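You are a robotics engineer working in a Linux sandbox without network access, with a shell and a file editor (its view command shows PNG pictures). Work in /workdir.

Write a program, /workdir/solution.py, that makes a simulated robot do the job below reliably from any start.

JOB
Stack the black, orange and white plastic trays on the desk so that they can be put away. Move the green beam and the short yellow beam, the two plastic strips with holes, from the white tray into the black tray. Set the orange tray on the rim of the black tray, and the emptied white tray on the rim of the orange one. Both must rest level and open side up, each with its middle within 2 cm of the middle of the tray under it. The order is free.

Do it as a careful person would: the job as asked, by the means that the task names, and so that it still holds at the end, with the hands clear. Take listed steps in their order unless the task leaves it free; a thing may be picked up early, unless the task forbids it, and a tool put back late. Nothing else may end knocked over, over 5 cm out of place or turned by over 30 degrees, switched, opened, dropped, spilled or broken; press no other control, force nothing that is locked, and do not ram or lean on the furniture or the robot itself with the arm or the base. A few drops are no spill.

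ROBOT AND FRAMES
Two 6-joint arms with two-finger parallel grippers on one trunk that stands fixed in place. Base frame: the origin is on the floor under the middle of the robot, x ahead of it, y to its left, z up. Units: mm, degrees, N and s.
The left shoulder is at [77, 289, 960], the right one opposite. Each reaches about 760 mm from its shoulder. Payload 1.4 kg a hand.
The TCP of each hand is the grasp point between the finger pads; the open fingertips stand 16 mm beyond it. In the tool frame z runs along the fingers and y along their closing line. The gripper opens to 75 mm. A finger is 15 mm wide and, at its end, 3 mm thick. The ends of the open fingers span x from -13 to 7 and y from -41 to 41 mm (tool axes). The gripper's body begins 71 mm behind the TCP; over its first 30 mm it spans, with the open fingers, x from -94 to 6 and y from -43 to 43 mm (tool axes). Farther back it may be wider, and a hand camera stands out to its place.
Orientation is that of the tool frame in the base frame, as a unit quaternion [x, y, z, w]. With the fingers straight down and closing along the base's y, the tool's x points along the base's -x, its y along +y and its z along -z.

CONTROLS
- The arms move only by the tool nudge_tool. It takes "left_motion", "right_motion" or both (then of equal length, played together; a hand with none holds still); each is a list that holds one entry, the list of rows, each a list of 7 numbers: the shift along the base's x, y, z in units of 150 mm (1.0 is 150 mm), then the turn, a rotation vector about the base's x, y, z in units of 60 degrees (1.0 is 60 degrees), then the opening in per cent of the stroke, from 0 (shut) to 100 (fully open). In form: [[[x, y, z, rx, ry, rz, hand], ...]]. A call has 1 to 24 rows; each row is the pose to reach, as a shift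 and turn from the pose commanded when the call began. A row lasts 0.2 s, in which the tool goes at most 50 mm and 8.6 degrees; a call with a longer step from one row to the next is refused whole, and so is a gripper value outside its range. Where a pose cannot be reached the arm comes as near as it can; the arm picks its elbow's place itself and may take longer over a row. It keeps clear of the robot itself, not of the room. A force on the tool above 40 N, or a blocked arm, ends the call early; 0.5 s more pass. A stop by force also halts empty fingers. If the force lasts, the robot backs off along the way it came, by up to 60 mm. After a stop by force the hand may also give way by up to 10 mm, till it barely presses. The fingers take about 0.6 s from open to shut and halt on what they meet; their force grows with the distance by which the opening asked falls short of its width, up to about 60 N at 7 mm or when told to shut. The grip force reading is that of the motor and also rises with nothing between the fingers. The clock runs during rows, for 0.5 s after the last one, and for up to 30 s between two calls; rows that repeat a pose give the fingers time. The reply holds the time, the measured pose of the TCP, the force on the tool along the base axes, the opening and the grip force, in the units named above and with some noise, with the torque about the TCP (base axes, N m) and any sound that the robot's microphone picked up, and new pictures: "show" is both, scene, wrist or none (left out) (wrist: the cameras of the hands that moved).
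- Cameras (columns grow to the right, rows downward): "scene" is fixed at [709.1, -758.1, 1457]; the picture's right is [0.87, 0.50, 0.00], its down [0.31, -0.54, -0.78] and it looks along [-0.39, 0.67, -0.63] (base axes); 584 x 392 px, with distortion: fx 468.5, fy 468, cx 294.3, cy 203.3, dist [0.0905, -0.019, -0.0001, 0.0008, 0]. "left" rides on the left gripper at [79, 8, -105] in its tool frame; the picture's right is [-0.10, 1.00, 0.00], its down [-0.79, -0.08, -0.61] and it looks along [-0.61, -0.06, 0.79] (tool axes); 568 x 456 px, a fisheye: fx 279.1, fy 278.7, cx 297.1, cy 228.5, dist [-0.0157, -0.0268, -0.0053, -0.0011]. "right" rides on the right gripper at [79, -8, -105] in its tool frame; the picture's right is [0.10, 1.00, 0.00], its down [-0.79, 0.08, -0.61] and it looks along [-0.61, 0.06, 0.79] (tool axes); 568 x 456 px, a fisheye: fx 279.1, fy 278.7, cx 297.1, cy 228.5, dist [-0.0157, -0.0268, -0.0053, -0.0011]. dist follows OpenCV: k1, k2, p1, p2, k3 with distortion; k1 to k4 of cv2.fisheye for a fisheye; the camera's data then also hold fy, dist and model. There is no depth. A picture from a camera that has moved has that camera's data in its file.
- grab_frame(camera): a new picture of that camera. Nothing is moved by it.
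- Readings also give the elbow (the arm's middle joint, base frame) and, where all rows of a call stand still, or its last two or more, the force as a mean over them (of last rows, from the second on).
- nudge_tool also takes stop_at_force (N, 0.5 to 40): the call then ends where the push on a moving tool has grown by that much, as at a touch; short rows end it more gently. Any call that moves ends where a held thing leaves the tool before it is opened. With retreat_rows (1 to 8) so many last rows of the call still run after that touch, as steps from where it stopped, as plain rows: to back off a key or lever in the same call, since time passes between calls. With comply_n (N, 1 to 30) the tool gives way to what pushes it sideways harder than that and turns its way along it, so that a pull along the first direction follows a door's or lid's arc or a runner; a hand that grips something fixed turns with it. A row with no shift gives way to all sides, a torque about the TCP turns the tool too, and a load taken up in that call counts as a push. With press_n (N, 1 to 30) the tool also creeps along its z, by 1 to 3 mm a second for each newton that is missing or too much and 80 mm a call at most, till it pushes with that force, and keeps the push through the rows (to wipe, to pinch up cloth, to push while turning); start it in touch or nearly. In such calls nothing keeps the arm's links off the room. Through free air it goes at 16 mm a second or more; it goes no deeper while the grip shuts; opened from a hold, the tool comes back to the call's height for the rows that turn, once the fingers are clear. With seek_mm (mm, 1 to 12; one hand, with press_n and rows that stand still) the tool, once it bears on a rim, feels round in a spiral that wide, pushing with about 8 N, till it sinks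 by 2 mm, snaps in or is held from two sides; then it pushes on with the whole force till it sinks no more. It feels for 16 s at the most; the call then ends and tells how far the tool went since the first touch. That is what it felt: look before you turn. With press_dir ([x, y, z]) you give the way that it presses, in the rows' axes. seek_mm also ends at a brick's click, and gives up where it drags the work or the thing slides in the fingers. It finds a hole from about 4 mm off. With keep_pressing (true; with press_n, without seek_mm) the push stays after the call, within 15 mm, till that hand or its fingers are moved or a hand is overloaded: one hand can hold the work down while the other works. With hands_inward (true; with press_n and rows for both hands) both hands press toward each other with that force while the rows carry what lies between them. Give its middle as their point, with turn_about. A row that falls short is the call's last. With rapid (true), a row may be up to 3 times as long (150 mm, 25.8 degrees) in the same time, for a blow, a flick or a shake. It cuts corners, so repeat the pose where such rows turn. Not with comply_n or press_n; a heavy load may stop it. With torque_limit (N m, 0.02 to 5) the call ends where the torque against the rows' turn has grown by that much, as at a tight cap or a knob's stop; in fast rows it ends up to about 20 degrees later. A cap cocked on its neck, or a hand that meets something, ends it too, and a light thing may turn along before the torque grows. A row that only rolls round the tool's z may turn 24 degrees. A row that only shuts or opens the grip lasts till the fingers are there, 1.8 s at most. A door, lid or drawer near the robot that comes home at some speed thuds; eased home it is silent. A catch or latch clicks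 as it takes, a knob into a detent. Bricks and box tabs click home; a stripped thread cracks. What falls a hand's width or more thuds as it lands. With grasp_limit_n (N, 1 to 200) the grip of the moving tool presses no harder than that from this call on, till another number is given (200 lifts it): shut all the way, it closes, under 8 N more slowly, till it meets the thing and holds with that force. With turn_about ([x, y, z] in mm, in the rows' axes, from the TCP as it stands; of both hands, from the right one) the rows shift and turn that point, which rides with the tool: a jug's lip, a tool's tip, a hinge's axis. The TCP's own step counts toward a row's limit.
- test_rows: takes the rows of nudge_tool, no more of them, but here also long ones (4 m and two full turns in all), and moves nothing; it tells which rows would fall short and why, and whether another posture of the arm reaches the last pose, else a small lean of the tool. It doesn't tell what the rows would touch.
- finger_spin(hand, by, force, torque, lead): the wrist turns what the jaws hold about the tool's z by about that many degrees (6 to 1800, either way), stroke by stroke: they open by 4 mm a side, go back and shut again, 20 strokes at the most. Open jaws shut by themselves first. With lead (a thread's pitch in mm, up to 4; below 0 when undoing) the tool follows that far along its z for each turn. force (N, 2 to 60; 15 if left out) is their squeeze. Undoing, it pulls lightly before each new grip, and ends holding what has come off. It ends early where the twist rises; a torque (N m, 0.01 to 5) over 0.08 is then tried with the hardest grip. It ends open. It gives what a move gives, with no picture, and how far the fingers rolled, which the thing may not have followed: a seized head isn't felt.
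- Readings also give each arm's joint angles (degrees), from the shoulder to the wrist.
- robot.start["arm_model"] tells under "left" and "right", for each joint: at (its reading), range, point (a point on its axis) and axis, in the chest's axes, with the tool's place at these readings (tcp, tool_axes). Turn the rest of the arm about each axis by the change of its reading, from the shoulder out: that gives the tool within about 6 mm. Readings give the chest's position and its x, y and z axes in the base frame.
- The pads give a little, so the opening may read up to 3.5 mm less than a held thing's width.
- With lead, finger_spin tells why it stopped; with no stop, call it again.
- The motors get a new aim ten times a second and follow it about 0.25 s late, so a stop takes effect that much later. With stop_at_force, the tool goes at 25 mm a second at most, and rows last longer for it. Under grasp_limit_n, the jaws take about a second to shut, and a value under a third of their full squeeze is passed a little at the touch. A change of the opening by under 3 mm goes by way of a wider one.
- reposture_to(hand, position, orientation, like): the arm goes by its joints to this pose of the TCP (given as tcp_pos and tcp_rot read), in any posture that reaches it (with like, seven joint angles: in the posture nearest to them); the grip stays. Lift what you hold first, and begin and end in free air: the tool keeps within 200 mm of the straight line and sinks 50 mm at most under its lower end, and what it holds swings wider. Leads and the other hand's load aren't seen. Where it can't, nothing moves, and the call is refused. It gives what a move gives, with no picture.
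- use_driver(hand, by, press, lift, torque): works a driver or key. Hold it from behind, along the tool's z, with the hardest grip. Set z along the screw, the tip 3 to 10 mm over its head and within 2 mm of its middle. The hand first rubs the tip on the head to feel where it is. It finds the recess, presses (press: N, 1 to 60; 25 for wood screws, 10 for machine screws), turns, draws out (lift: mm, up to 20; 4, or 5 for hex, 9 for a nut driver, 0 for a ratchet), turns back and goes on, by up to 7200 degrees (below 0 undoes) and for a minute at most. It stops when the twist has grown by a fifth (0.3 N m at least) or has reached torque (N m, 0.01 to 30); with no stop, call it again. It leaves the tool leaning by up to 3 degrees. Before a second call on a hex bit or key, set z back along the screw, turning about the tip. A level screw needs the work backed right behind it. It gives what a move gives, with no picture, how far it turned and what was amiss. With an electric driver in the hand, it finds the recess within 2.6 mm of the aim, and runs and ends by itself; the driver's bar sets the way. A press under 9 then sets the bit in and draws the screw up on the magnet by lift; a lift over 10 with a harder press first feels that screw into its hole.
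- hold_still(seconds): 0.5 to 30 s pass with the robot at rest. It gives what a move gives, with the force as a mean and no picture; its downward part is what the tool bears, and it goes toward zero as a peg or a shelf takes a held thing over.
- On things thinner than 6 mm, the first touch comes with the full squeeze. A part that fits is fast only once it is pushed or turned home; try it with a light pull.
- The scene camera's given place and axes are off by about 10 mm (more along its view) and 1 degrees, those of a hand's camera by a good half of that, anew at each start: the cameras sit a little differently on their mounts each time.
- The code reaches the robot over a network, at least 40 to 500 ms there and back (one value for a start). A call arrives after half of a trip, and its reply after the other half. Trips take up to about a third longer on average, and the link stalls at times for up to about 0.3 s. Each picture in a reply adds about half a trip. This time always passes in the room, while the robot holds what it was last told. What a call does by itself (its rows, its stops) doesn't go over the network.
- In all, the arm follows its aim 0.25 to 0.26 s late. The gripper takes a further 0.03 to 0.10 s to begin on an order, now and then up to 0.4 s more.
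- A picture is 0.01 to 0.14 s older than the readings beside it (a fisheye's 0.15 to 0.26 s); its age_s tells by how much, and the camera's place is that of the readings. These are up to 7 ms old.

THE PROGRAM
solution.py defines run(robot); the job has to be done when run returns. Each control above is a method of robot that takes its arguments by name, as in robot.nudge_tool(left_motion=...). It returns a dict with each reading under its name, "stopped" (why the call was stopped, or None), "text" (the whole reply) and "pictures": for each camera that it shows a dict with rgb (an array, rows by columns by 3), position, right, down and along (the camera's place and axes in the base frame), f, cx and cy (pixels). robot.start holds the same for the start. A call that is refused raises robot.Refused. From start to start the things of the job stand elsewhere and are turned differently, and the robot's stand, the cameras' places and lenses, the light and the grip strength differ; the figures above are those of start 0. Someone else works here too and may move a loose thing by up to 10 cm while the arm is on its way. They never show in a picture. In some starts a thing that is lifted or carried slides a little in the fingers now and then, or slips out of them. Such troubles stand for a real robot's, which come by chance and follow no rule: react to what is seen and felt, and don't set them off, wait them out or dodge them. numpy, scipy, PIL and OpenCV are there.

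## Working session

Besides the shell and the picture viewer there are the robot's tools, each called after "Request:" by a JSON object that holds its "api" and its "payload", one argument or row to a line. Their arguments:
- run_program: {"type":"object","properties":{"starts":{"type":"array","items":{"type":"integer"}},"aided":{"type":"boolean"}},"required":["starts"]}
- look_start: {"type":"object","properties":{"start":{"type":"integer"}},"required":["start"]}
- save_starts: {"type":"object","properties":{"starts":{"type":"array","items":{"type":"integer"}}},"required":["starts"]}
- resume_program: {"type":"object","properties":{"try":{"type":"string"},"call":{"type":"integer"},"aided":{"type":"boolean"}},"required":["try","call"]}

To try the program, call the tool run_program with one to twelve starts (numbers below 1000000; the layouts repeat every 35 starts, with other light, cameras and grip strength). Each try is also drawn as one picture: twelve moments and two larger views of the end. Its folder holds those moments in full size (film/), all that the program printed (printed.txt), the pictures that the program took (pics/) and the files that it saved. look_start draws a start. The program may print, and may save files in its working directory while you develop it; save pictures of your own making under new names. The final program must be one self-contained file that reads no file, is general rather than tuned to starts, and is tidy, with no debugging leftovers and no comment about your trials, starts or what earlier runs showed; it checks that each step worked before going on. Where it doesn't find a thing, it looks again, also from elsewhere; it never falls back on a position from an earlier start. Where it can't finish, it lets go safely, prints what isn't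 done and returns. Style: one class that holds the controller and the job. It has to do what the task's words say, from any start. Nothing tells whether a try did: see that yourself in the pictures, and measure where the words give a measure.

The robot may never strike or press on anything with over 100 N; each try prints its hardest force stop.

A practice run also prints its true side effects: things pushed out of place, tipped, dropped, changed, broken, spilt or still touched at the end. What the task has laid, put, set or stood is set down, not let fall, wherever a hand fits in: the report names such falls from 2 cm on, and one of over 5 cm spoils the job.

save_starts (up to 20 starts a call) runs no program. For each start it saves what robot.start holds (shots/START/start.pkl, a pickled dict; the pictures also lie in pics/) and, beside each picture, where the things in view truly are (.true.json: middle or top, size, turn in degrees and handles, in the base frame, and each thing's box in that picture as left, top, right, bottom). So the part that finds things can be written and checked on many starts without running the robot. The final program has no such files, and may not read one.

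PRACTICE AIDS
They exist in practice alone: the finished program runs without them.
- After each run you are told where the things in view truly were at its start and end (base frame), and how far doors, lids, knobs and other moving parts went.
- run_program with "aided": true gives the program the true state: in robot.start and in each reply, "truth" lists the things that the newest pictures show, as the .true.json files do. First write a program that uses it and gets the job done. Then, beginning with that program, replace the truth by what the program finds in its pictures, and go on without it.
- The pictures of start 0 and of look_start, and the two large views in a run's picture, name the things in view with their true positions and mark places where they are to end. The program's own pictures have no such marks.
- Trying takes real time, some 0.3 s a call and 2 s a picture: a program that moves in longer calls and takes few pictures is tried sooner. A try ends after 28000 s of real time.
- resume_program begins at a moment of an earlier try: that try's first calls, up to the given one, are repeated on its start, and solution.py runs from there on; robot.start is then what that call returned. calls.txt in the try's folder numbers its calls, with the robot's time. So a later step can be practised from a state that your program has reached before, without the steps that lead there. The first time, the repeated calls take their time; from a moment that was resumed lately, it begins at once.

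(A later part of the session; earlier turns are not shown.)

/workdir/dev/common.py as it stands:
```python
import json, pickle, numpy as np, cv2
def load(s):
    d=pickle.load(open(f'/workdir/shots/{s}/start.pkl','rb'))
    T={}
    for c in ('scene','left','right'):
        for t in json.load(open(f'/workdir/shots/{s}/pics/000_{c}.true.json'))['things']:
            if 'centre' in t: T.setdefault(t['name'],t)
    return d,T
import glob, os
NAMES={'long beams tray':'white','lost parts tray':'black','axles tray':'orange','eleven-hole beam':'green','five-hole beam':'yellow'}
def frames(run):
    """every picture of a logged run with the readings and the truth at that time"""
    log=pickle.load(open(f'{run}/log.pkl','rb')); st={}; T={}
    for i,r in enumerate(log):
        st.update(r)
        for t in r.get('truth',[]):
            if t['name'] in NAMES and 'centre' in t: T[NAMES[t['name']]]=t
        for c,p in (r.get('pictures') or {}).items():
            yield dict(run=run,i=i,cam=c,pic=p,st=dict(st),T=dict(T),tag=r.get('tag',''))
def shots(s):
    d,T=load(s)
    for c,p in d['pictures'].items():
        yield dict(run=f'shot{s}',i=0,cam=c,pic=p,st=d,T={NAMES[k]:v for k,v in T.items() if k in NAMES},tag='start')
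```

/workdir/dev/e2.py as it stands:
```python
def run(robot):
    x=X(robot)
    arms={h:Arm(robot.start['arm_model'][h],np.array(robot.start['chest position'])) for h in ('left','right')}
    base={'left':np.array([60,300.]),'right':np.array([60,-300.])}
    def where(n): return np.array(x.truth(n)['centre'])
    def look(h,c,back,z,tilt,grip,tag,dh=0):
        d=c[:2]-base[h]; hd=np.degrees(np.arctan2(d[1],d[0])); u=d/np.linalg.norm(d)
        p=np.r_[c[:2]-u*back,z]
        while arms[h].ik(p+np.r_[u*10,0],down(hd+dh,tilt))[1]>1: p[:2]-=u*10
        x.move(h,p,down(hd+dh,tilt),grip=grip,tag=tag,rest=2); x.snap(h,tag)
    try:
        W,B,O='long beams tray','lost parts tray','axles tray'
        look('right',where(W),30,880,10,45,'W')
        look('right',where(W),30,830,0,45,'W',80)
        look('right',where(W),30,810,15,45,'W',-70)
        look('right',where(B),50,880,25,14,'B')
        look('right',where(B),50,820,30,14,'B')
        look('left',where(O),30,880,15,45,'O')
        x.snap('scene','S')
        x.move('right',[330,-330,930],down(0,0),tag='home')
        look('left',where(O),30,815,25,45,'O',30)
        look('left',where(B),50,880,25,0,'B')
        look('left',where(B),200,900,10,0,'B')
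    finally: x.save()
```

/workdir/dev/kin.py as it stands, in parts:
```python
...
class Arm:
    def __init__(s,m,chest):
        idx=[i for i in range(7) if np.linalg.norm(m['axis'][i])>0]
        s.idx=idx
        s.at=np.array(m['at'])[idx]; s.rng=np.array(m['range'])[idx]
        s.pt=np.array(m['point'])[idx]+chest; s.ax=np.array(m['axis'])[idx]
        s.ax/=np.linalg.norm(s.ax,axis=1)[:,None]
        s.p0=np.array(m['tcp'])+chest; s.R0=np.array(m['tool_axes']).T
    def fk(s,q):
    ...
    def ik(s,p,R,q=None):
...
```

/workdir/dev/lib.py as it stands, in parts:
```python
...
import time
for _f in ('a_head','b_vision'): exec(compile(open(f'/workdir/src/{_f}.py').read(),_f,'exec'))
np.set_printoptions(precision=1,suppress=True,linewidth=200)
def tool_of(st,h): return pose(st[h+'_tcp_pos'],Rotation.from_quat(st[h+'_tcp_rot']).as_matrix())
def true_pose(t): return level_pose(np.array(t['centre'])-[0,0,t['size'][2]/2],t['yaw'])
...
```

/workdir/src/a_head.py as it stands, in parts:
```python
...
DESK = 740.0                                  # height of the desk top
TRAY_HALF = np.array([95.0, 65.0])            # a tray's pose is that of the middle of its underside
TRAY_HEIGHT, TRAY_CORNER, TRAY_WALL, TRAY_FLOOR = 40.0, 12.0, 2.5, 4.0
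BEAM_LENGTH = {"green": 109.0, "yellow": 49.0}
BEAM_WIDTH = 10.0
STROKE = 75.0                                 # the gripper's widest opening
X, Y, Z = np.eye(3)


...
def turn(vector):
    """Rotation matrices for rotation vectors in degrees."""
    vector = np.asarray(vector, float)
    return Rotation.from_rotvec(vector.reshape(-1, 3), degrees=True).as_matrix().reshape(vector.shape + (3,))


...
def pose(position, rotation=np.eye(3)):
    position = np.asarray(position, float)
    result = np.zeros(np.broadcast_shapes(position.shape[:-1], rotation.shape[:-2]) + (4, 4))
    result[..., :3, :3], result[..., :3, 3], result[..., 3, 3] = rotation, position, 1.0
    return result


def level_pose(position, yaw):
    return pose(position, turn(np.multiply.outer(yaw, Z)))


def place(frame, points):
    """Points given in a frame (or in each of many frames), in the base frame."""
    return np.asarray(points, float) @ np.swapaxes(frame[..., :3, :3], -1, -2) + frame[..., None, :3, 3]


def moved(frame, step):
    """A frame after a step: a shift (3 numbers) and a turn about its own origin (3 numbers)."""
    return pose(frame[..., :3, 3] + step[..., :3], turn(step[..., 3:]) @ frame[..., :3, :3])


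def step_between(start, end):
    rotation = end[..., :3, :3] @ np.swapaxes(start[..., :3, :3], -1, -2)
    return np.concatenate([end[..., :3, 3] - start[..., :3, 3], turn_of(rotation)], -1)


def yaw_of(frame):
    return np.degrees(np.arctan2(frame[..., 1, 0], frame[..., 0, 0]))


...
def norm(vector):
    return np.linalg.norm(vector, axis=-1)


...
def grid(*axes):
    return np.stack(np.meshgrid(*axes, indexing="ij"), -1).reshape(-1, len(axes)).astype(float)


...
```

```bash
cd /workdir; cat > dev/t4.py <<'E'
from lib import *
from kin import Arm
np.set_printoptions(precision=2,suppress=True,linewidth=200)
D=[]
for run in sorted(glob.glob('runs/00[34]*')):
    log=pickle.load(open(run+'/log.pkl','rb')); arms={h:Arm(log[0]['arm_model'][h],np.array([0,0,960.])) for h in ('left','right')}
    prev={h:(np.array(log[0][h+'_tcp_pos']),Rotation.from_quat(log[0][h+'_tcp_rot']).as_matrix()) for h in arms}
    for r in log[1:]:
        if 'left_tcp_pos' not in r: continue
        for h,a in arms.items():
            p,R=r['cmd'][h]; p0,R0=prev[h]
            if np.allclose(p,p0) and np.allclose(R,R0): continue
            q=np.array(r[h+'_joint angles'])[a.idx]
            qc,e=a.ik(p,R,q)
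            s=step_between(pose(p,R),pose(p0,R0)); n=max(1,norm(s[:3])/30,norm(s[3:])/7)
            Tb=moved(pose(p,R),s/n); qb,_=a.ik(Tb[:3,3],Tb[:3,:3],q)
            prev[h]=(p,R)
            if '003' in run: print(r['tag'],'lastmove',qc-qb,'lag',qc-q) if r['tag'] in('dz','dx') else 0
            else: D.append((qc-qb,qc-q))
D=np.array(D)
for j in range(6):
    for lo,hi in ((-99,-1.5),(-1.5,-.3),(-.3,.3),(.3,1.5),(1.5,99)):
        m=(D[:,0,j]>lo)&(D[:,0,j]<=hi)
        if m.any(): print('j',j,'%2d %5.2f±%.2f'%(m.sum(),D[m,1,j].mean(),D[m,1,j].std()),end=' | ')
    print()
E
python3 dev/t4.py
```

```text
dz lastmove [-0.    0.17  0.17 -0.34 -0.    0.  ] lag [ 0.27  0.85  0.28 -0.33  0.3  -0.13]
dz lastmove [-0.    0.17  0.16 -0.34 -0.    0.  ] lag [ 0.07  0.93  0.03 -0.26  0.2  -0.13]
dz lastmove [-0.    0.18  0.16 -0.33 -0.    0.  ] lag [ 0.07  0.81  0.07  0.02  0.2  -0.23]
dz lastmove [-0.    0.18  0.15 -0.33 -0.    0.  ] lag [ 0.07  0.9  -0.19  0.19  0.2  -0.13]
dx lastmove [-0.06  0.45 -0.84  0.39 -0.   -0.06] lag [ 0.11  0.65 -0.44  0.18  0.2  -0.19]
dx lastmove [-0.06  0.45 -0.85  0.39 -0.   -0.06] lag [ 0.05  0.91 -0.69  0.38  0.2  -0.25]
dx lastmove [-0.06  0.45 -0.85  0.4  -0.   -0.06] lag [-0.11  0.97 -1.05  0.58  0.2  -0.31]
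dx lastmove [-0.06  0.46 -0.86  0.4  -0.   -0.06] lag [-0.07  1.03 -1.13  0.69  0.2  -0.27]
dx lastmove [ 0.06 -0.46  0.86 -0.4   0.    0.06] lag [-0.01  0.57 -0.27  0.39  0.2  -0.21]
dx lastmove [ 0.06 -0.46  0.86 -0.4   0.    0.06] lag [-0.05  0.11  0.5  -0.01  0.2  -0.25]
dx lastmove [ 0.06 -0.45  0.85 -0.4   0.    0.06] lag [ 0.01 -0.24  0.35 -0.01  0.2  -0.19]
dx lastmove [ 0.06 -0.44  0.84 -0.39 -0.    0.06] lag [ 0.07 -0.69  0.2  -0.11  0.2  -0.13]
dx lastmove [ 0.06 -0.44  0.83 -0.39 -0.    0.06] lag [ 0.13 -0.94  0.24 -0.    0.2  -0.07]
dx lastmove [ 0.06 -0.43  0.82 -0.38 -0.    0.06] lag [ 0.2  -0.88  0.26 -0.08  0.2  -0.  ]
dz lastmove [ 0.   -0.19 -0.13  0.32  0.   -0.  ] lag [ 0.27 -0.72 -0.64  0.35  0.19  0.57]
dz lastmove [ 0.   -0.19 -0.13  0.32  0.   -0.  ] lag [ 0.37 -0.8  -0.68  0.37  0.19  0.57]
dz lastmove [ 0.   -0.19 -0.14  0.32  0.   -0.  ] lag [ 0.37 -0.88 -0.43  0.31  0.19  0.57]
dz lastmove [ 0.   -0.19 -0.14  0.33  0.   -0.  ] lag [ 0.27 -0.86 -0.58  0.54  0.19  0.57]
dz lastmove [ 0.   -0.19 -0.14  0.33  0.   -0.  ] lag [ 0.37 -0.94 -0.63  0.47  0.19  0.57]
dz lastmove [ 0.   -0.18 -0.15  0.33  0.   -0.  ] lag [ 0.27 -0.81 -0.8   0.71  0.19  0.57]
j 0 13 -0.19±0.11 | j 0 18 -0.01±0.15 | j 0 16  0.19±0.09 | j 0 13  0.13±0.15 | 
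j 1  7 -0.62±0.13 | j 1 13 -0.74±0.27 | j 1 11 -0.28±0.52 | j 1  6  0.19±0.44 | j 1 23  0.70±0.25 | 
j 2 22 -0.69±0.49 | j 2  5 -0.63±0.32 | j 2  3  0.12±0.19 | j 2 11  0.23±0.29 | j 2 19  0.23±0.31 | 
j 3 15 -0.33±0.31 | j 3  6 -0.03±0.20 | j 3  8  0.06±0.18 | j 3  5  0.26±0.22 | j 3 26  0.38±0.28 | 
j 4  9 -0.19±0.10 | j 4 10 -0.32±0.14 | j 4 17  0.03±0.22 | j 4 18  0.26±0.13 | j 4  6  0.35±0.14 | 
j 5 30 -0.29±0.12 | j 5  1 -0.50±0.00 | j 5 12 -0.17±0.14 | j 5  3  0.33±0.19 | j 5 14  0.27±0.10 | 
```

```bash
cd /workdir; cat > src/c_arm.py <<'E'
# ---------------------------------------------------------------- arms and room to move

def make_arm(start, hand):
    """An arm's measures from its model, and what is learnt about it on the way.

    Its joints here: azimuth, shoulder from upright, elbow from straight, wrist pitch, wrist yaw, roll."""
    model = start["arm_model"][hand]
    real = [i for i, axis in enumerate(model["axis"]) if np.any(axis)]
    point, axis, limits = (np.array(model[key], float)[real] for key in ("point", "axis", "range"))
    point, tcp = point + start["chest position"], np.add(model["tcp"], start["chest position"])
    wrist = point[4] + axis[4] * ((point[5] - point[4]) @ axis[4])
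    arm = SimpleNamespace(
        base=np.r_[point[0, :2], point[1, 2]], shoulder=norm(point[1, :2] - point[0, :2]),
        links=norm(np.diff([*point[1:4], wrist], axis=0)), wrist=np.array(model["tool_axes"]) @ (wrist - tcp))
    joints = joints_for(arm, pose(tcp, np.array(model["tool_axes"]).T))[0]
    arm.limits = limits + (joints - np.array(model["at"])[real])[:, None]
    arm.limits[[0, 2, 4, 5]] = [-100, 100], [8, 150], limits[4] - limits[4].mean(), limits[5]
    return arm


def joints_for(arm, tools):
    """Joint angles for tool poses, and by how many mm the arm could still stretch."""
    wrist = tools[..., :3, :3] @ arm.wrist + tools[..., :3, 3] - arm.base
    azimuth = np.arctan2(wrist[..., 1], wrist[..., 0])
    local = turn(np.multiply.outer(-np.degrees(azimuth), Z)) @ tools[..., :3, :3]
    pitch = np.arctan2(local[..., 0, 2], local[..., 2, 2]) % (2 * np.pi)
    yaw = np.arcsin(np.clip(-local[..., 1, 2], -1, 1))
    roll = np.arctan2(local[..., 1, 0], local[..., 1, 1])
    upper, lower, last = arm.links
    out = norm(wrist[..., :2]) - arm.shoulder - last * np.sin(pitch)
    up = wrist[..., 2] - last * np.cos(pitch)
    span = np.hypot(out, up)
    elbow = np.arccos(np.clip((span ** 2 - upper ** 2 - lower ** 2) / (2 * upper * lower), -1, 0.99))
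    shoulder = np.arctan2(out, up) - np.arctan2(lower * np.sin(elbow), upper + lower * np.cos(elbow))
    joints = np.stack([azimuth, shoulder, elbow, pitch - shoulder - elbow, yaw, roll], -1)
    return np.degrees(joints), upper + lower - span


def arm_chain(arm, joints):
    """The tool's pose for these joint angles, and the places of shoulder, elbow and both wrist joints."""
    rotation = turn(np.multiply.outer(joints[..., 0], Z))
    points = [arm.base + arm.shoulder * rotation[..., 0]]
    for index, length in enumerate(arm.links):
        rotation = rotation @ turn(np.multiply.outer(joints[..., index + 1], Y))
        points.append(points[-1] + length * rotation[..., 2])
    rotation = rotation @ turn(np.multiply.outer(joints[..., 4], X)) @ turn(np.multiply.outer(joints[..., 5], Z))
    return pose(points[-1] - rotation @ arm.wrist, rotation), points


def arm_balls(arm, tools):
    """Balls that enclose the hand and the forearm: middles and radii."""
    hand = np.array([[-5, 0, -5, 25], [-20, 0, -45, 45], [-15, 0, -85, 50], [-65, 0, -85, 50],
                     [75, 0, -110, 25], [-44, 0, -135, 45], [-60, 0, -175, 60]])
    _, (_, elbow, wrist, _) = arm_chain(arm, joints_for(arm, tools)[0])
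    forearm = np.stack([wrist + share * (elbow - wrist) for share in (0, 0.25, 0.5, 0.75, 1)], -2)
    return np.concatenate([place(tools, hand[:, :3]), forearm], -2), np.r_[hand[:, 3], [50] * 5]


def pointing(heading, lean, side=0.0):
    """Tool orientation: fingers down, camera facing the heading, leaning that way and to the side."""
    heading, lean, side = np.broadcast_arrays(heading, lean, side)
    return (turn(np.multiply.outer(heading, Z)) @ turn(np.multiply.outer(-lean, Y))
            @ turn(np.multiply.outer(side, X)) @ np.diag([-1.0, 1.0, -1.0]))


def pointing_angles(tool):
    return Rotation.from_matrix(tool[:3, :3] * [-1, 1, -1]).as_euler("ZYX", degrees=True) * [1, -1, 1]


def raised(frame, height):
    return pose(frame[..., :3, 3] + np.multiply.outer(height, Z), frame[..., :3, :3])


def lack(value, wanted, scale):
    """Cost of a value that falls short of what is wanted."""
    return (np.maximum(wanted - value, 0) / scale) ** 2


def into(frame, points):
    return (points - frame[:3, 3]) @ frame[:3, :3]


def outside_tray(local):
    """Signed distance, seen from above, of points in a tray's frame from its outline."""
    beyond = np.abs(local[..., :2]) - (TRAY_HALF - TRAY_CORNER)
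    return norm(np.maximum(beyond, 0)) + np.minimum(beyond.max(-1), 0) - TRAY_CORNER


def gap_to_walls(tray, points):
    local = into(tray, points)
    aside = np.maximum(np.abs(outside_tray(local) + TRAY_WALL / 2) - TRAY_WALL / 2, 0)
    return np.hypot(aside, np.maximum(local[..., 2] - TRAY_HEIGHT, 0))


def beam_axis(colour, count=7):
    """Points along a beam's axis; its pose is that of the middle of its underside."""
    return np.outer(np.linspace(-0.5, 0.5, count), X * (BEAM_LENGTH[colour] - BEAM_WIDTH)) + BEAM_WIDTH / 2 * Z


def hand_probes(opening):
    """Small balls on the fingers, the gripper's body and the camera: middles and radii."""
    edges = np.vstack([np.linspace(a, b, 7) for a, b in (
        ([7, 0, 16], [7, 0, -62]), ([-5, 0, 16], [-55, 0, -62]), ([7, 2, 16], [7, 23, -50]), ([-5, 2, 16], [-45, 23, -50]))])
    fingers = np.vstack([edges + opening / 2 * Y, (edges + opening / 2 * Y) * [1, -1, 1]])
    others = np.vstack([grid([7, -45, -94], [-45, 0, 45], [-68], [0]), [[79, 0, -108, 22], [40, 0, -115, 12]]])
    return np.vstack([fingers, others[:, :3]]), np.r_[np.zeros(len(fingers)), others[:, 3]]


def cheapest(cost, low, high, count=4000):
    """The numbers between these bounds that cost least, and their cost."""
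    low, high = np.array(low, float), np.array(high, float)
    random = np.random.default_rng(0)
    tries = random.uniform(low, high, (count, len(low)))
    for scale in (0.1, 0.06, 0.03, 0.015):
        best = tries[np.argsort(cost(tries))[:40]]
        near = np.repeat(best, 25, 0)
        tries = np.vstack([best, np.clip(near + random.normal(0, scale, near.shape) * (high - low), low, high)])
    costs = cost(tries)
    return tries[costs.argmin()], costs.min()


E
cat > src/d_plan.py <<'E'
    # ------------------------------------------------------------ planning

    def strain(self, hand, tools, rise=0.0):
        """Cost of tool poses near the end of the arm's reach or of a joint's range."""
        arm = self.arms[hand]
        joints, stretch = joints_for(arm, self.as_read(hand, tools))
        room = np.minimum(joints - arm.limits[:, 0], arm.limits[:, 1] - joints)[..., [1, 3, 4, 5]]
        cost = lack(stretch, 50, 25) + lack(stretch, 20, 3) + (lack(room, 14, 8) + lack(room, 6, 1.2)).sum(-1)
        return np.maximum(cost, self.strain(hand, raised(tools, rise))) if rise else cost

    def crowding(self, tools, opening, without=()):
        """Cost of tool poses at which the hand comes near the things on the desk."""
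        probes, radii = hand_probes(opening)
        points = place(tools, probes)
        gaps = [np.where(radii > 0, points[..., 2] - DESK - 8, np.inf)]
        gaps += [gap_to_walls(tray, points) for colour, tray in self.trays.items() if colour not in without]
        for colour, beam in self.beams.items():
            if colour not in without:
                gaps.append(norm(points[..., None, :] - place(beam, beam_axis(colour))).min(-1) - BEAM_WIDTH / 2)
        if self.ball is not None:
            gaps.append(norm(points - self.ball) - BALL_RADIUS - 15)
        gap = (np.min(gaps, 0) - radii).min(-1)
        return lack(gap, 15, 8) + lack(gap, 7, 2)

    def tray_grips(self, numbers):
        """Tool poses in a tray's frame: which wall and way round, lean, place along the wall."""
        choice, lean, share = np.minimum(numbers[:, 0], 7.9).astype(int), numbers[:, 1], numbers[:, 2]
        wall = 90.0 * (choice // 2)
        heading = wall + np.where(choice % 2, 90, -90)
        across, along = TRAY_HALF[choice // 2 % 2], TRAY_HALF[1 - choice // 2 % 2]
        back = share * (along - 36)
        position = ((across - TRAY_WALL / 2)[:, None] * turn(np.outer(wall, Z))[..., 0]
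                    - back[:, None] * turn(np.outer(heading, Z))[..., 0] + TRAY_GRIP_HEIGHT * Z)
        return pose(position, pointing(heading, lean)), (lean / 25) ** 2 + (back / 35) ** 2 + (across - 65) / 60

    def tray_goals(self, hand, under, grips, turns):
        """Poses of a tray on the rim of another, turned against it so that it bridges the opening, and their cost."""
        goals = self.trays[under] @ level_pose(TRAY_HEIGHT * Z, turns)
        crossing = 90 - np.abs(turns % 180 - 90)
        return goals, self.strain(hand, goals @ grips, 25) + lack(crossing, 90, 55) + lack(crossing, 32, 4)

    def plan_tray(self, hand, colour, under):
        """The best grip of this hand on a tray that is to go on another, and its cost."""
        tray = self.trays[colour]
        rise = self.trays[under][2, 3] + TRAY_HEIGHT + CARRY_CLEARANCE - tray[2, 3]

        def cost(numbers):
            grips, awkward = self.tray_grips(numbers)
            goals, at_goal = self.tray_goals(hand, under, grips, numbers[:, 3])
            tools = tray @ grips
            swing = np.abs(yaw_of(goals @ grips @ FLIP) - yaw_of(tools @ FLIP)) / 100
            return awkward + at_goal + swing ** 2 + self.strain(hand, tools, max(rise, 45)) + self.crowding(tools, TRAY_OPENING)

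        numbers, total = cheapest(cost, [0, 0, 0, -180], [8, 46, 1, 180])
        return self.tray_grips(numbers[None])[0][0], total

    def beam_grips(self, colour, numbers):
        """Tool poses in a beam's frame: way round, lean, lean to the side, place along the beam."""
        heading, lean, side, back = 180.0 * (numbers[:, 0] > 1), numbers[:, 1], numbers[:, 2], numbers[:, 3]
        rotation = pointing(heading, lean, side)
        back = back * (BEAM_LENGTH[colour] / 2 - 14)
        position = -back[:, None] * turn(np.outer(heading, Z))[..., 0] - rotation @ [1, 0, 11]
        tips = place(pose(position, rotation), grid([7, -5], [-8, 8], [16]))
        grips = raised(pose(position, rotation), -tips[..., 2].min(-1))
        return grips, (lean / 25) ** 2 + (side / 8) ** 2 + (back / 25) ** 2

    def beam_goals(self, hand, colour, grips, numbers):
        """Poses of a beam in the black tray (x, y, turn, roll, pitch), and their cost."""
        tray = self.trays["black"]
        goals = tray @ level_pose(np.c_[numbers[:, :2], np.full(len(numbers), TRAY_FLOOR)], numbers[:, 2])
        goals = goals @ pose(np.zeros(3), turn(np.c_[numbers[:, 3:5], np.zeros(len(numbers))]))
        axis = place(goals, beam_axis(colour))
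        goals = raised(goals, tray[2, 3] + TRAY_FLOOR + BEAM_WIDTH / 2 - axis[..., 2].min(-1))
        room = -outside_tray(into(tray, axis)).max(-1) - TRAY_WALL - BEAM_WIDTH / 2
        for other, beam in self.beams.items():
            if other != colour:
                room = np.minimum(room, norm(axis[..., None, :] - place(beam, beam_axis(other))).min((-1, -2)) - BEAM_WIDTH)
        tools = goals @ grips
        return goals, (self.strain(hand, tools, 55) + self.crowding(tools, BEAM_RELEASE, [colour])
                       + lack(room, 22, 12) + lack(room, 9, 2) + (numbers[:, 3] / 12) ** 2 + (numbers[:, 4] / 5) ** 2)

    def plan_beam(self, hand, colour):
        """The best grip of this hand on a beam that is to go into the black tray, and its cost."""
        def cost(numbers):
            grips, awkward = self.beam_grips(colour, numbers)
            seated, _ = self.beam_grips(colour, numbers * (np.arange(numbers.shape[1]) != 2))
            tools = self.beams[colour] @ grips
            return (awkward + self.beam_goals(hand, colour, seated, numbers[:, 4:])[1]
                    + self.strain(hand, tools, 55) + self.crowding(tools, BEAM_OPENING, [colour]))

        numbers, total = cheapest(cost, [0, 0, -16, 0, *-BEAM_GOAL_RANGE], [2, 42, 16, 1, *BEAM_GOAL_RANGE], 8000)
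        return self.beam_grips(colour, numbers[None])[0][0], total

E
cat >> src/a_head.py <<'E'
E
python3 - <<'E'
s=open('/workdir/src/a_head.py').read()
s=s.replace('''X, Y, Z = np.eye(3)
''','''BALL_RADIUS = 26.0
TRAY_GRIP_HEIGHT = 27.0                       # of the TCP over a held tray's underside
TRAY_OPENING, BEAM_OPENING, BEAM_RELEASE = 36.0, 32.0, 22.0
CARRY_CLEARANCE = 18.0                        # of a carried thing over the rims
BEAM_GOAL_RANGE = np.array([75.0, 45.0, 180.0, 15.0, 10.0])
X, Y, Z = np.eye(3)
FLIP = np.diag([-1.0, 1.0, -1.0, 1.0])
''')
open('/workdir/src/a_head.py','w').write(s)
E
sed -i "s/for _f in ('a_head','b_vision')/for _f in ('a_head','b_vision','c_arm')/" dev/lib.py
cat > dev/t5.py <<'E'
from lib import *
exec('class P:\n    def as_read(s,h,t): return t\n'+open('/workdir/src/d_plan.py').read())
def desc(p,h,tool): 
    j,st=joints_for(p.arms[h],tool); a=pointing_angles(tool); return 'hd%4d ln%2d sd%3d st%3d'%(*a,st)
for s in range(35):
    d,T=load(s); T={NAMES[k]:true_pose(v) for k,v in T.items() if k in NAMES}
    p=P(); p.arms={h:make_arm(d,h) for h in ('left','right')}
    if s==0:
        for h,a in p.arms.items():
            print(a); t=tool_of(d,h); j=joints_for(a,t)[0]; print(j,step_between(t,arm_chain(a,j)[0]))
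    p.trays={k:T[k] for k in ('white','black','orange')}; p.beams={k:T[k] for k in ('green','yellow')}; p.ball=T['white'][:3,3]+[40,-188,26]
    out='%2d '%s; t0=time.time()
    for b in ('green','yellow'):
        g,c=p.plan_beam('right',b); a=pointing_angles(p.beams[b]@g)
        n,c2=cheapest(lambda n:p.beam_goals('right',b,g,n)[1],-BEAM_GOAL_RANGE,BEAM_GOAL_RANGE)
        p.beams[b]=p.beam_goals('right',b,g,n[None])[0][0]
        out+='| %s %4.1f %4d %2d %3d o%2d '%(b[0],c,*a,abs(g[0,3]))
    for col,h,u in (('orange','left','black'),('white','right','orange')):
        g,c=p.plan_tray(h,col,u); a=pointing_angles(p.trays[col]@g)
        n,c2=cheapest(lambda n:p.tray_goals(h,u,g,n[:,0])[1],[-180],[180],200)
        p.trays[col]=p.tray_goals(h,u,g,n)[0][0]
        out+='| %s %4.1f %4d %2d (%3d %3d) x%3d st%3d '%(col[0],c,a[0],a[1],g[0,3],g[1,3],n[0]%180,joints_for(p.arms[h],p.trays[col]@g)[1])
    print(out,'%.0fs'%(time.time()-t0),flush=True)
E
python3 dev/t5.py
```

```text
namespace(base=array([ 60.3, 300.1, 960. ]), shoulder=np.float64(19.97198037251189), links=array([264. , 252.2,  74. ]), wrist=array([ -44. ,   -0. , -166.4]), limits=array([[-100. ,  100. ],
       [ -88. ,  118. ],
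       [   8. ,  150. ],
       [ -74.2,  101.8],
       [ -88. ,   88. ],
       [-118. ,  118. ]]))
[-32.6  18.5  72.4  88.7  -0.2 -32.7] [-0. -0.  0.  0.  0.  0.]
namespace(base=array([  60.3, -299.9,  960. ]), shoulder=np.float64(19.96922632452245), links=array([264. , 252.2,  74. ]), wrist=array([ -44. ,    0.1, -166.3]), limits=array([[-100. ,  100. ],
       [ -88. ,  118. ],
       [   8. ,  150. ],
       [ -74.2,  101.8],
       [ -88. ,   88. ],
       [-118. ,  118. ]]))
[-34.    4.7  77.9  97.2   0.7 -33.6] [0. 0. 0. 0. 0. 0.]
 0 | g  4.9   90 30  -2 o12 | y  3.3   90 37   4 o 8 | o  2.8    0 31 ( 93 -14) x 80 st 48 | w  2.8    0 33 ( 93 -14) x 64 st 47  8s
 1 | g  2.5   90 29  -2 o 8 | y  3.2   90 31   4 o10 | o  0.0   90  0 (  0 -63) x 90 st 79 | w  2.8    0 30 (-93 -13) x 93 st 50  7s
 2 | g  1.8   90 26  -2 o13 | y  2.9   90 28   5 o 9 | o  0.1   90  0 (  0 -63) x 83 st 47 | w  2.5    0 27 (-93 -12) x 92 st 51  8s
 3 | g  6.2   90 34  -4 o 9 | y  4.8   90 40   5 o13 | o  1.4    0 20 (-93  -8) x 98 st 50 | w  4.7   90 46 ( 28 -63) x112 st 39  7s
 4 | g  0.6  -89  0   2 o 0 | y  1.4   90  3   3 o 4 | o  0.6   90  1 (  0 -63) x104 st 52 | w  0.0  -90  0 (  0 -63) x 90 st 65  7s
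 5 | g  0.6   90  1  -1 o 6 | y  1.7   90  0   4 o 0 | o  0.0  -90  0 (  0 -63) x 90 st 89 | w  0.8   90  0 (  0 -63) x 56 st 53  7s
 6 | g  2.2   90 30  -1 o 4 | y  3.3   90 34   5 o 9 | o  1.7    0 23 (-93 -10) x111 st 49 | w  2.9    0 28 (-93 -18) x 75 st 48  7s
 7 | g  5.6   90 33 -11 o14 | y  5.6   90 35   0 o 8 | o  4.5    0 44 (-93 -19) x 64 st 39 | w  4.1    0 39 (-93 -15) x 59 st 43  7s
 8 | g  3.2   90 32  -1 o 6 | y  3.1   90 35   3 o 8 | o  0.4  -90  0 (  0 -63) x 83 st 45 | w  2.7    0 31 ( 93 -13) x 54 st 48  7s
 9 | g  0.4  -89  5   2 o 0 | y  1.2  -90  0  -2 o 1 | o  0.7  -90  0 (  0 -63) x120 st 47 | w  0.1  -90  0 (  0 -63) x 88 st 57  7s
10 | g  3.9   90 28 -11 o 7 | y  3.7   90 20  -1 o10 | o  3.4    0 35 (-93 -14) x 51 st 43 | w  2.3   90 31 ( 13 -63) x116 st 47  7s
11 | g  0.7   90 10   0 o 7 | y  1.6   90 21   3 o13 | o  0.0  -90  0 (  0 -63) x 89 st 77 | w  0.8   90  0 (  0 -63) x 51 st 59  7s
12 | g  7.2   90 34  -4 o 8 | y  5.5   90 41   3 o 6 | o  0.0  -90  0 (  0 -63) x 89 st 93 | w  4.5    0 43 (-93 -19) x 97 st 46  8s
13 | g  1.8   90 30  -2 o 5 | y  2.0  -90 24  -3 o 3 | o  0.0  -90  0 (  0 -63) x 89 st 87 | w  2.1    0 24 (-93 -10) x 99 st 54  7s
14 | g  1.5   90 23  -2 o14 | y  2.1   90 26   5 o13 | o  0.9  -90 13 ( -6 -63) x 62 st 50 | w  1.3    0 17 ( 93  -7) x 96 st 46  7s
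15 | g  0.7  -90  0   1 o 7 | y  1.9   90 24   3 o 4 | o  0.7  -90  0 (  0 -63) x127 st 66 | w  0.2  -90  0 (  0 -63) x 74 st 51  7s
16 | g  2.3   90 27   0 o11 | y  1.9   90 25   3 o 8 | o  0.2  -90  0 (  0 -63) x 91 st 71 | w  2.2    0 25 ( 93 -11) x 55 st 50  8s
17 | g  0.8  -89  9   3 o 1 | y  1.4  -90  0  -2 o 4 | o  0.5   90  0 (  0 -63) x 98 st 54 | w  0.1  -90  0 (  0 -63) x 94 st 67  8s
18 | g  1.4   90 23  -2 o 6 | y  1.8   90 20   3 o 9 | o  0.2  -90  5 ( -2 -63) x 76 st 52 | w  1.3    0  0 ( 93   0) x 95 st 43  7s
19 | g  0.7   90 15  -3 o 5 | y  1.4   90 21   4 o 5 | o  0.0  -90  1 (  0 -63) x 89 st 55 | w  0.5   90  0 (  0 -63) x 65 st 62  7s
20 | g  0.2  -90  0   2 o 5 | y  0.6  -90  5  -1 o 0 | o  0.0   90  0 (  0 -63) x 88 st 80 | w  0.4  -90  0 (  0 -63) x 83 st 56  6s
21 | g  2.6   90 31  -2 o 8 | y  3.2   90 30   4 o 9 | o  1.8    0 21 (-93  -8) x 71 st 43 | w  2.8   90 37 ( 16 -63) x105 st 45  7s
22 | g  6.4   90 37 -11 o 8 | y  8.1   90 40   1 o10 | o  3.9  -90 40 (-18 -63) x 57 st 38 | w  3.9   90 44 ( 19 -63) x 96 st 43  7s
23 | g  4.1   90 33   0 o 5 | y  5.2   90 38   6 o13 | o  1.1  -90 17 ( -7 -63) x 61 st 48 | w  3.6   90 43 ( 19 -63) x103 st 43  8s
24 | g  2.2   90 28  -2 o17 | y  2.3   90 28   3 o 7 | o  1.7    0 23 (-93 -10) x 91 st 47 | w  2.8   90 36 ( 15 -63) x114 st 46  8s
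25 | g  1.9   90 28  -3 o12 | y  2.6   89 28   5 o 7 | o  0.2  -90  7 ( -4 -63) x 76 st 51 | w  2.7    0 28 (-93 -12) x 87 st 50  7s
26 | g  4.0   90 32  -4 o11 | y  3.6   90 33   5 o 9 | o  1.3  -90 24 (-10 -63) x 75 st 47 | w  3.7   90 42 ( 20 -63) x110 st 43  8s
27 | g  2.5   90 27  -1 o18 | y  3.6   90 36   4 o 6 | o  0.9   90  9 (  4 -63) x116 st 48 | w  2.5    0 31 ( 93 -13) x 71 st 48  7s
28 | g  1.0   90 20  -3 o 9 | y  1.3   90 18   4 o 8 | o  0.3  -90  6 ( -3 -63) x 72 st 52 | w  1.0    0 10 ( 93  -4) x 92 st 55  11s
29 | g  3.6   90 31  -9 o 6 | y  3.0   90 22   0 o 7 | o  2.3    0 30 (-93 -13) x 84 st 53 | w  2.5   90 33 ( 14 -63) x114 st 46  7s
30 | g  4.5   90 30  -1 o12 | y  4.1   90 34   5 o 6 | o  1.9   90 24 (  9 -63) x 95 st 48 | w  2.7    0 34 ( 93 -14) x 76 st 47  9s
31 | g 11.1   90 33 -11 o22 | y 10.5   90 35   0 o 8 | o  3.5    0 36 ( 93 -14) x105 st 43 | w  4.7    0 46 ( 93 -18) x 68 st 39  8s
32 | g  3.3   90 26  -9 o 9 | y  3.3   90 19   0 o 4 | o  2.0    0 27 (-93 -12) x101 st 47 | w  2.4   90 31 ( 12 -63) x123 st 47  8s
33 | g  3.1   90 30  -2 o13 | y  4.2   90 38   6 o10 | o  0.6   90  0 (  0 -63) x 93 st 36 | w  3.3    0 34 (-93 -14) x 84 st 47  7s
34 | g  0.7   90  0  -1 o 2 | y  1.8   90  8   2 o 2 | o  0.4   90  0 (  0 -63) x 98 st 53 | w  0.4  -90  0 (  0 -63) x 82 st 42  9s
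```

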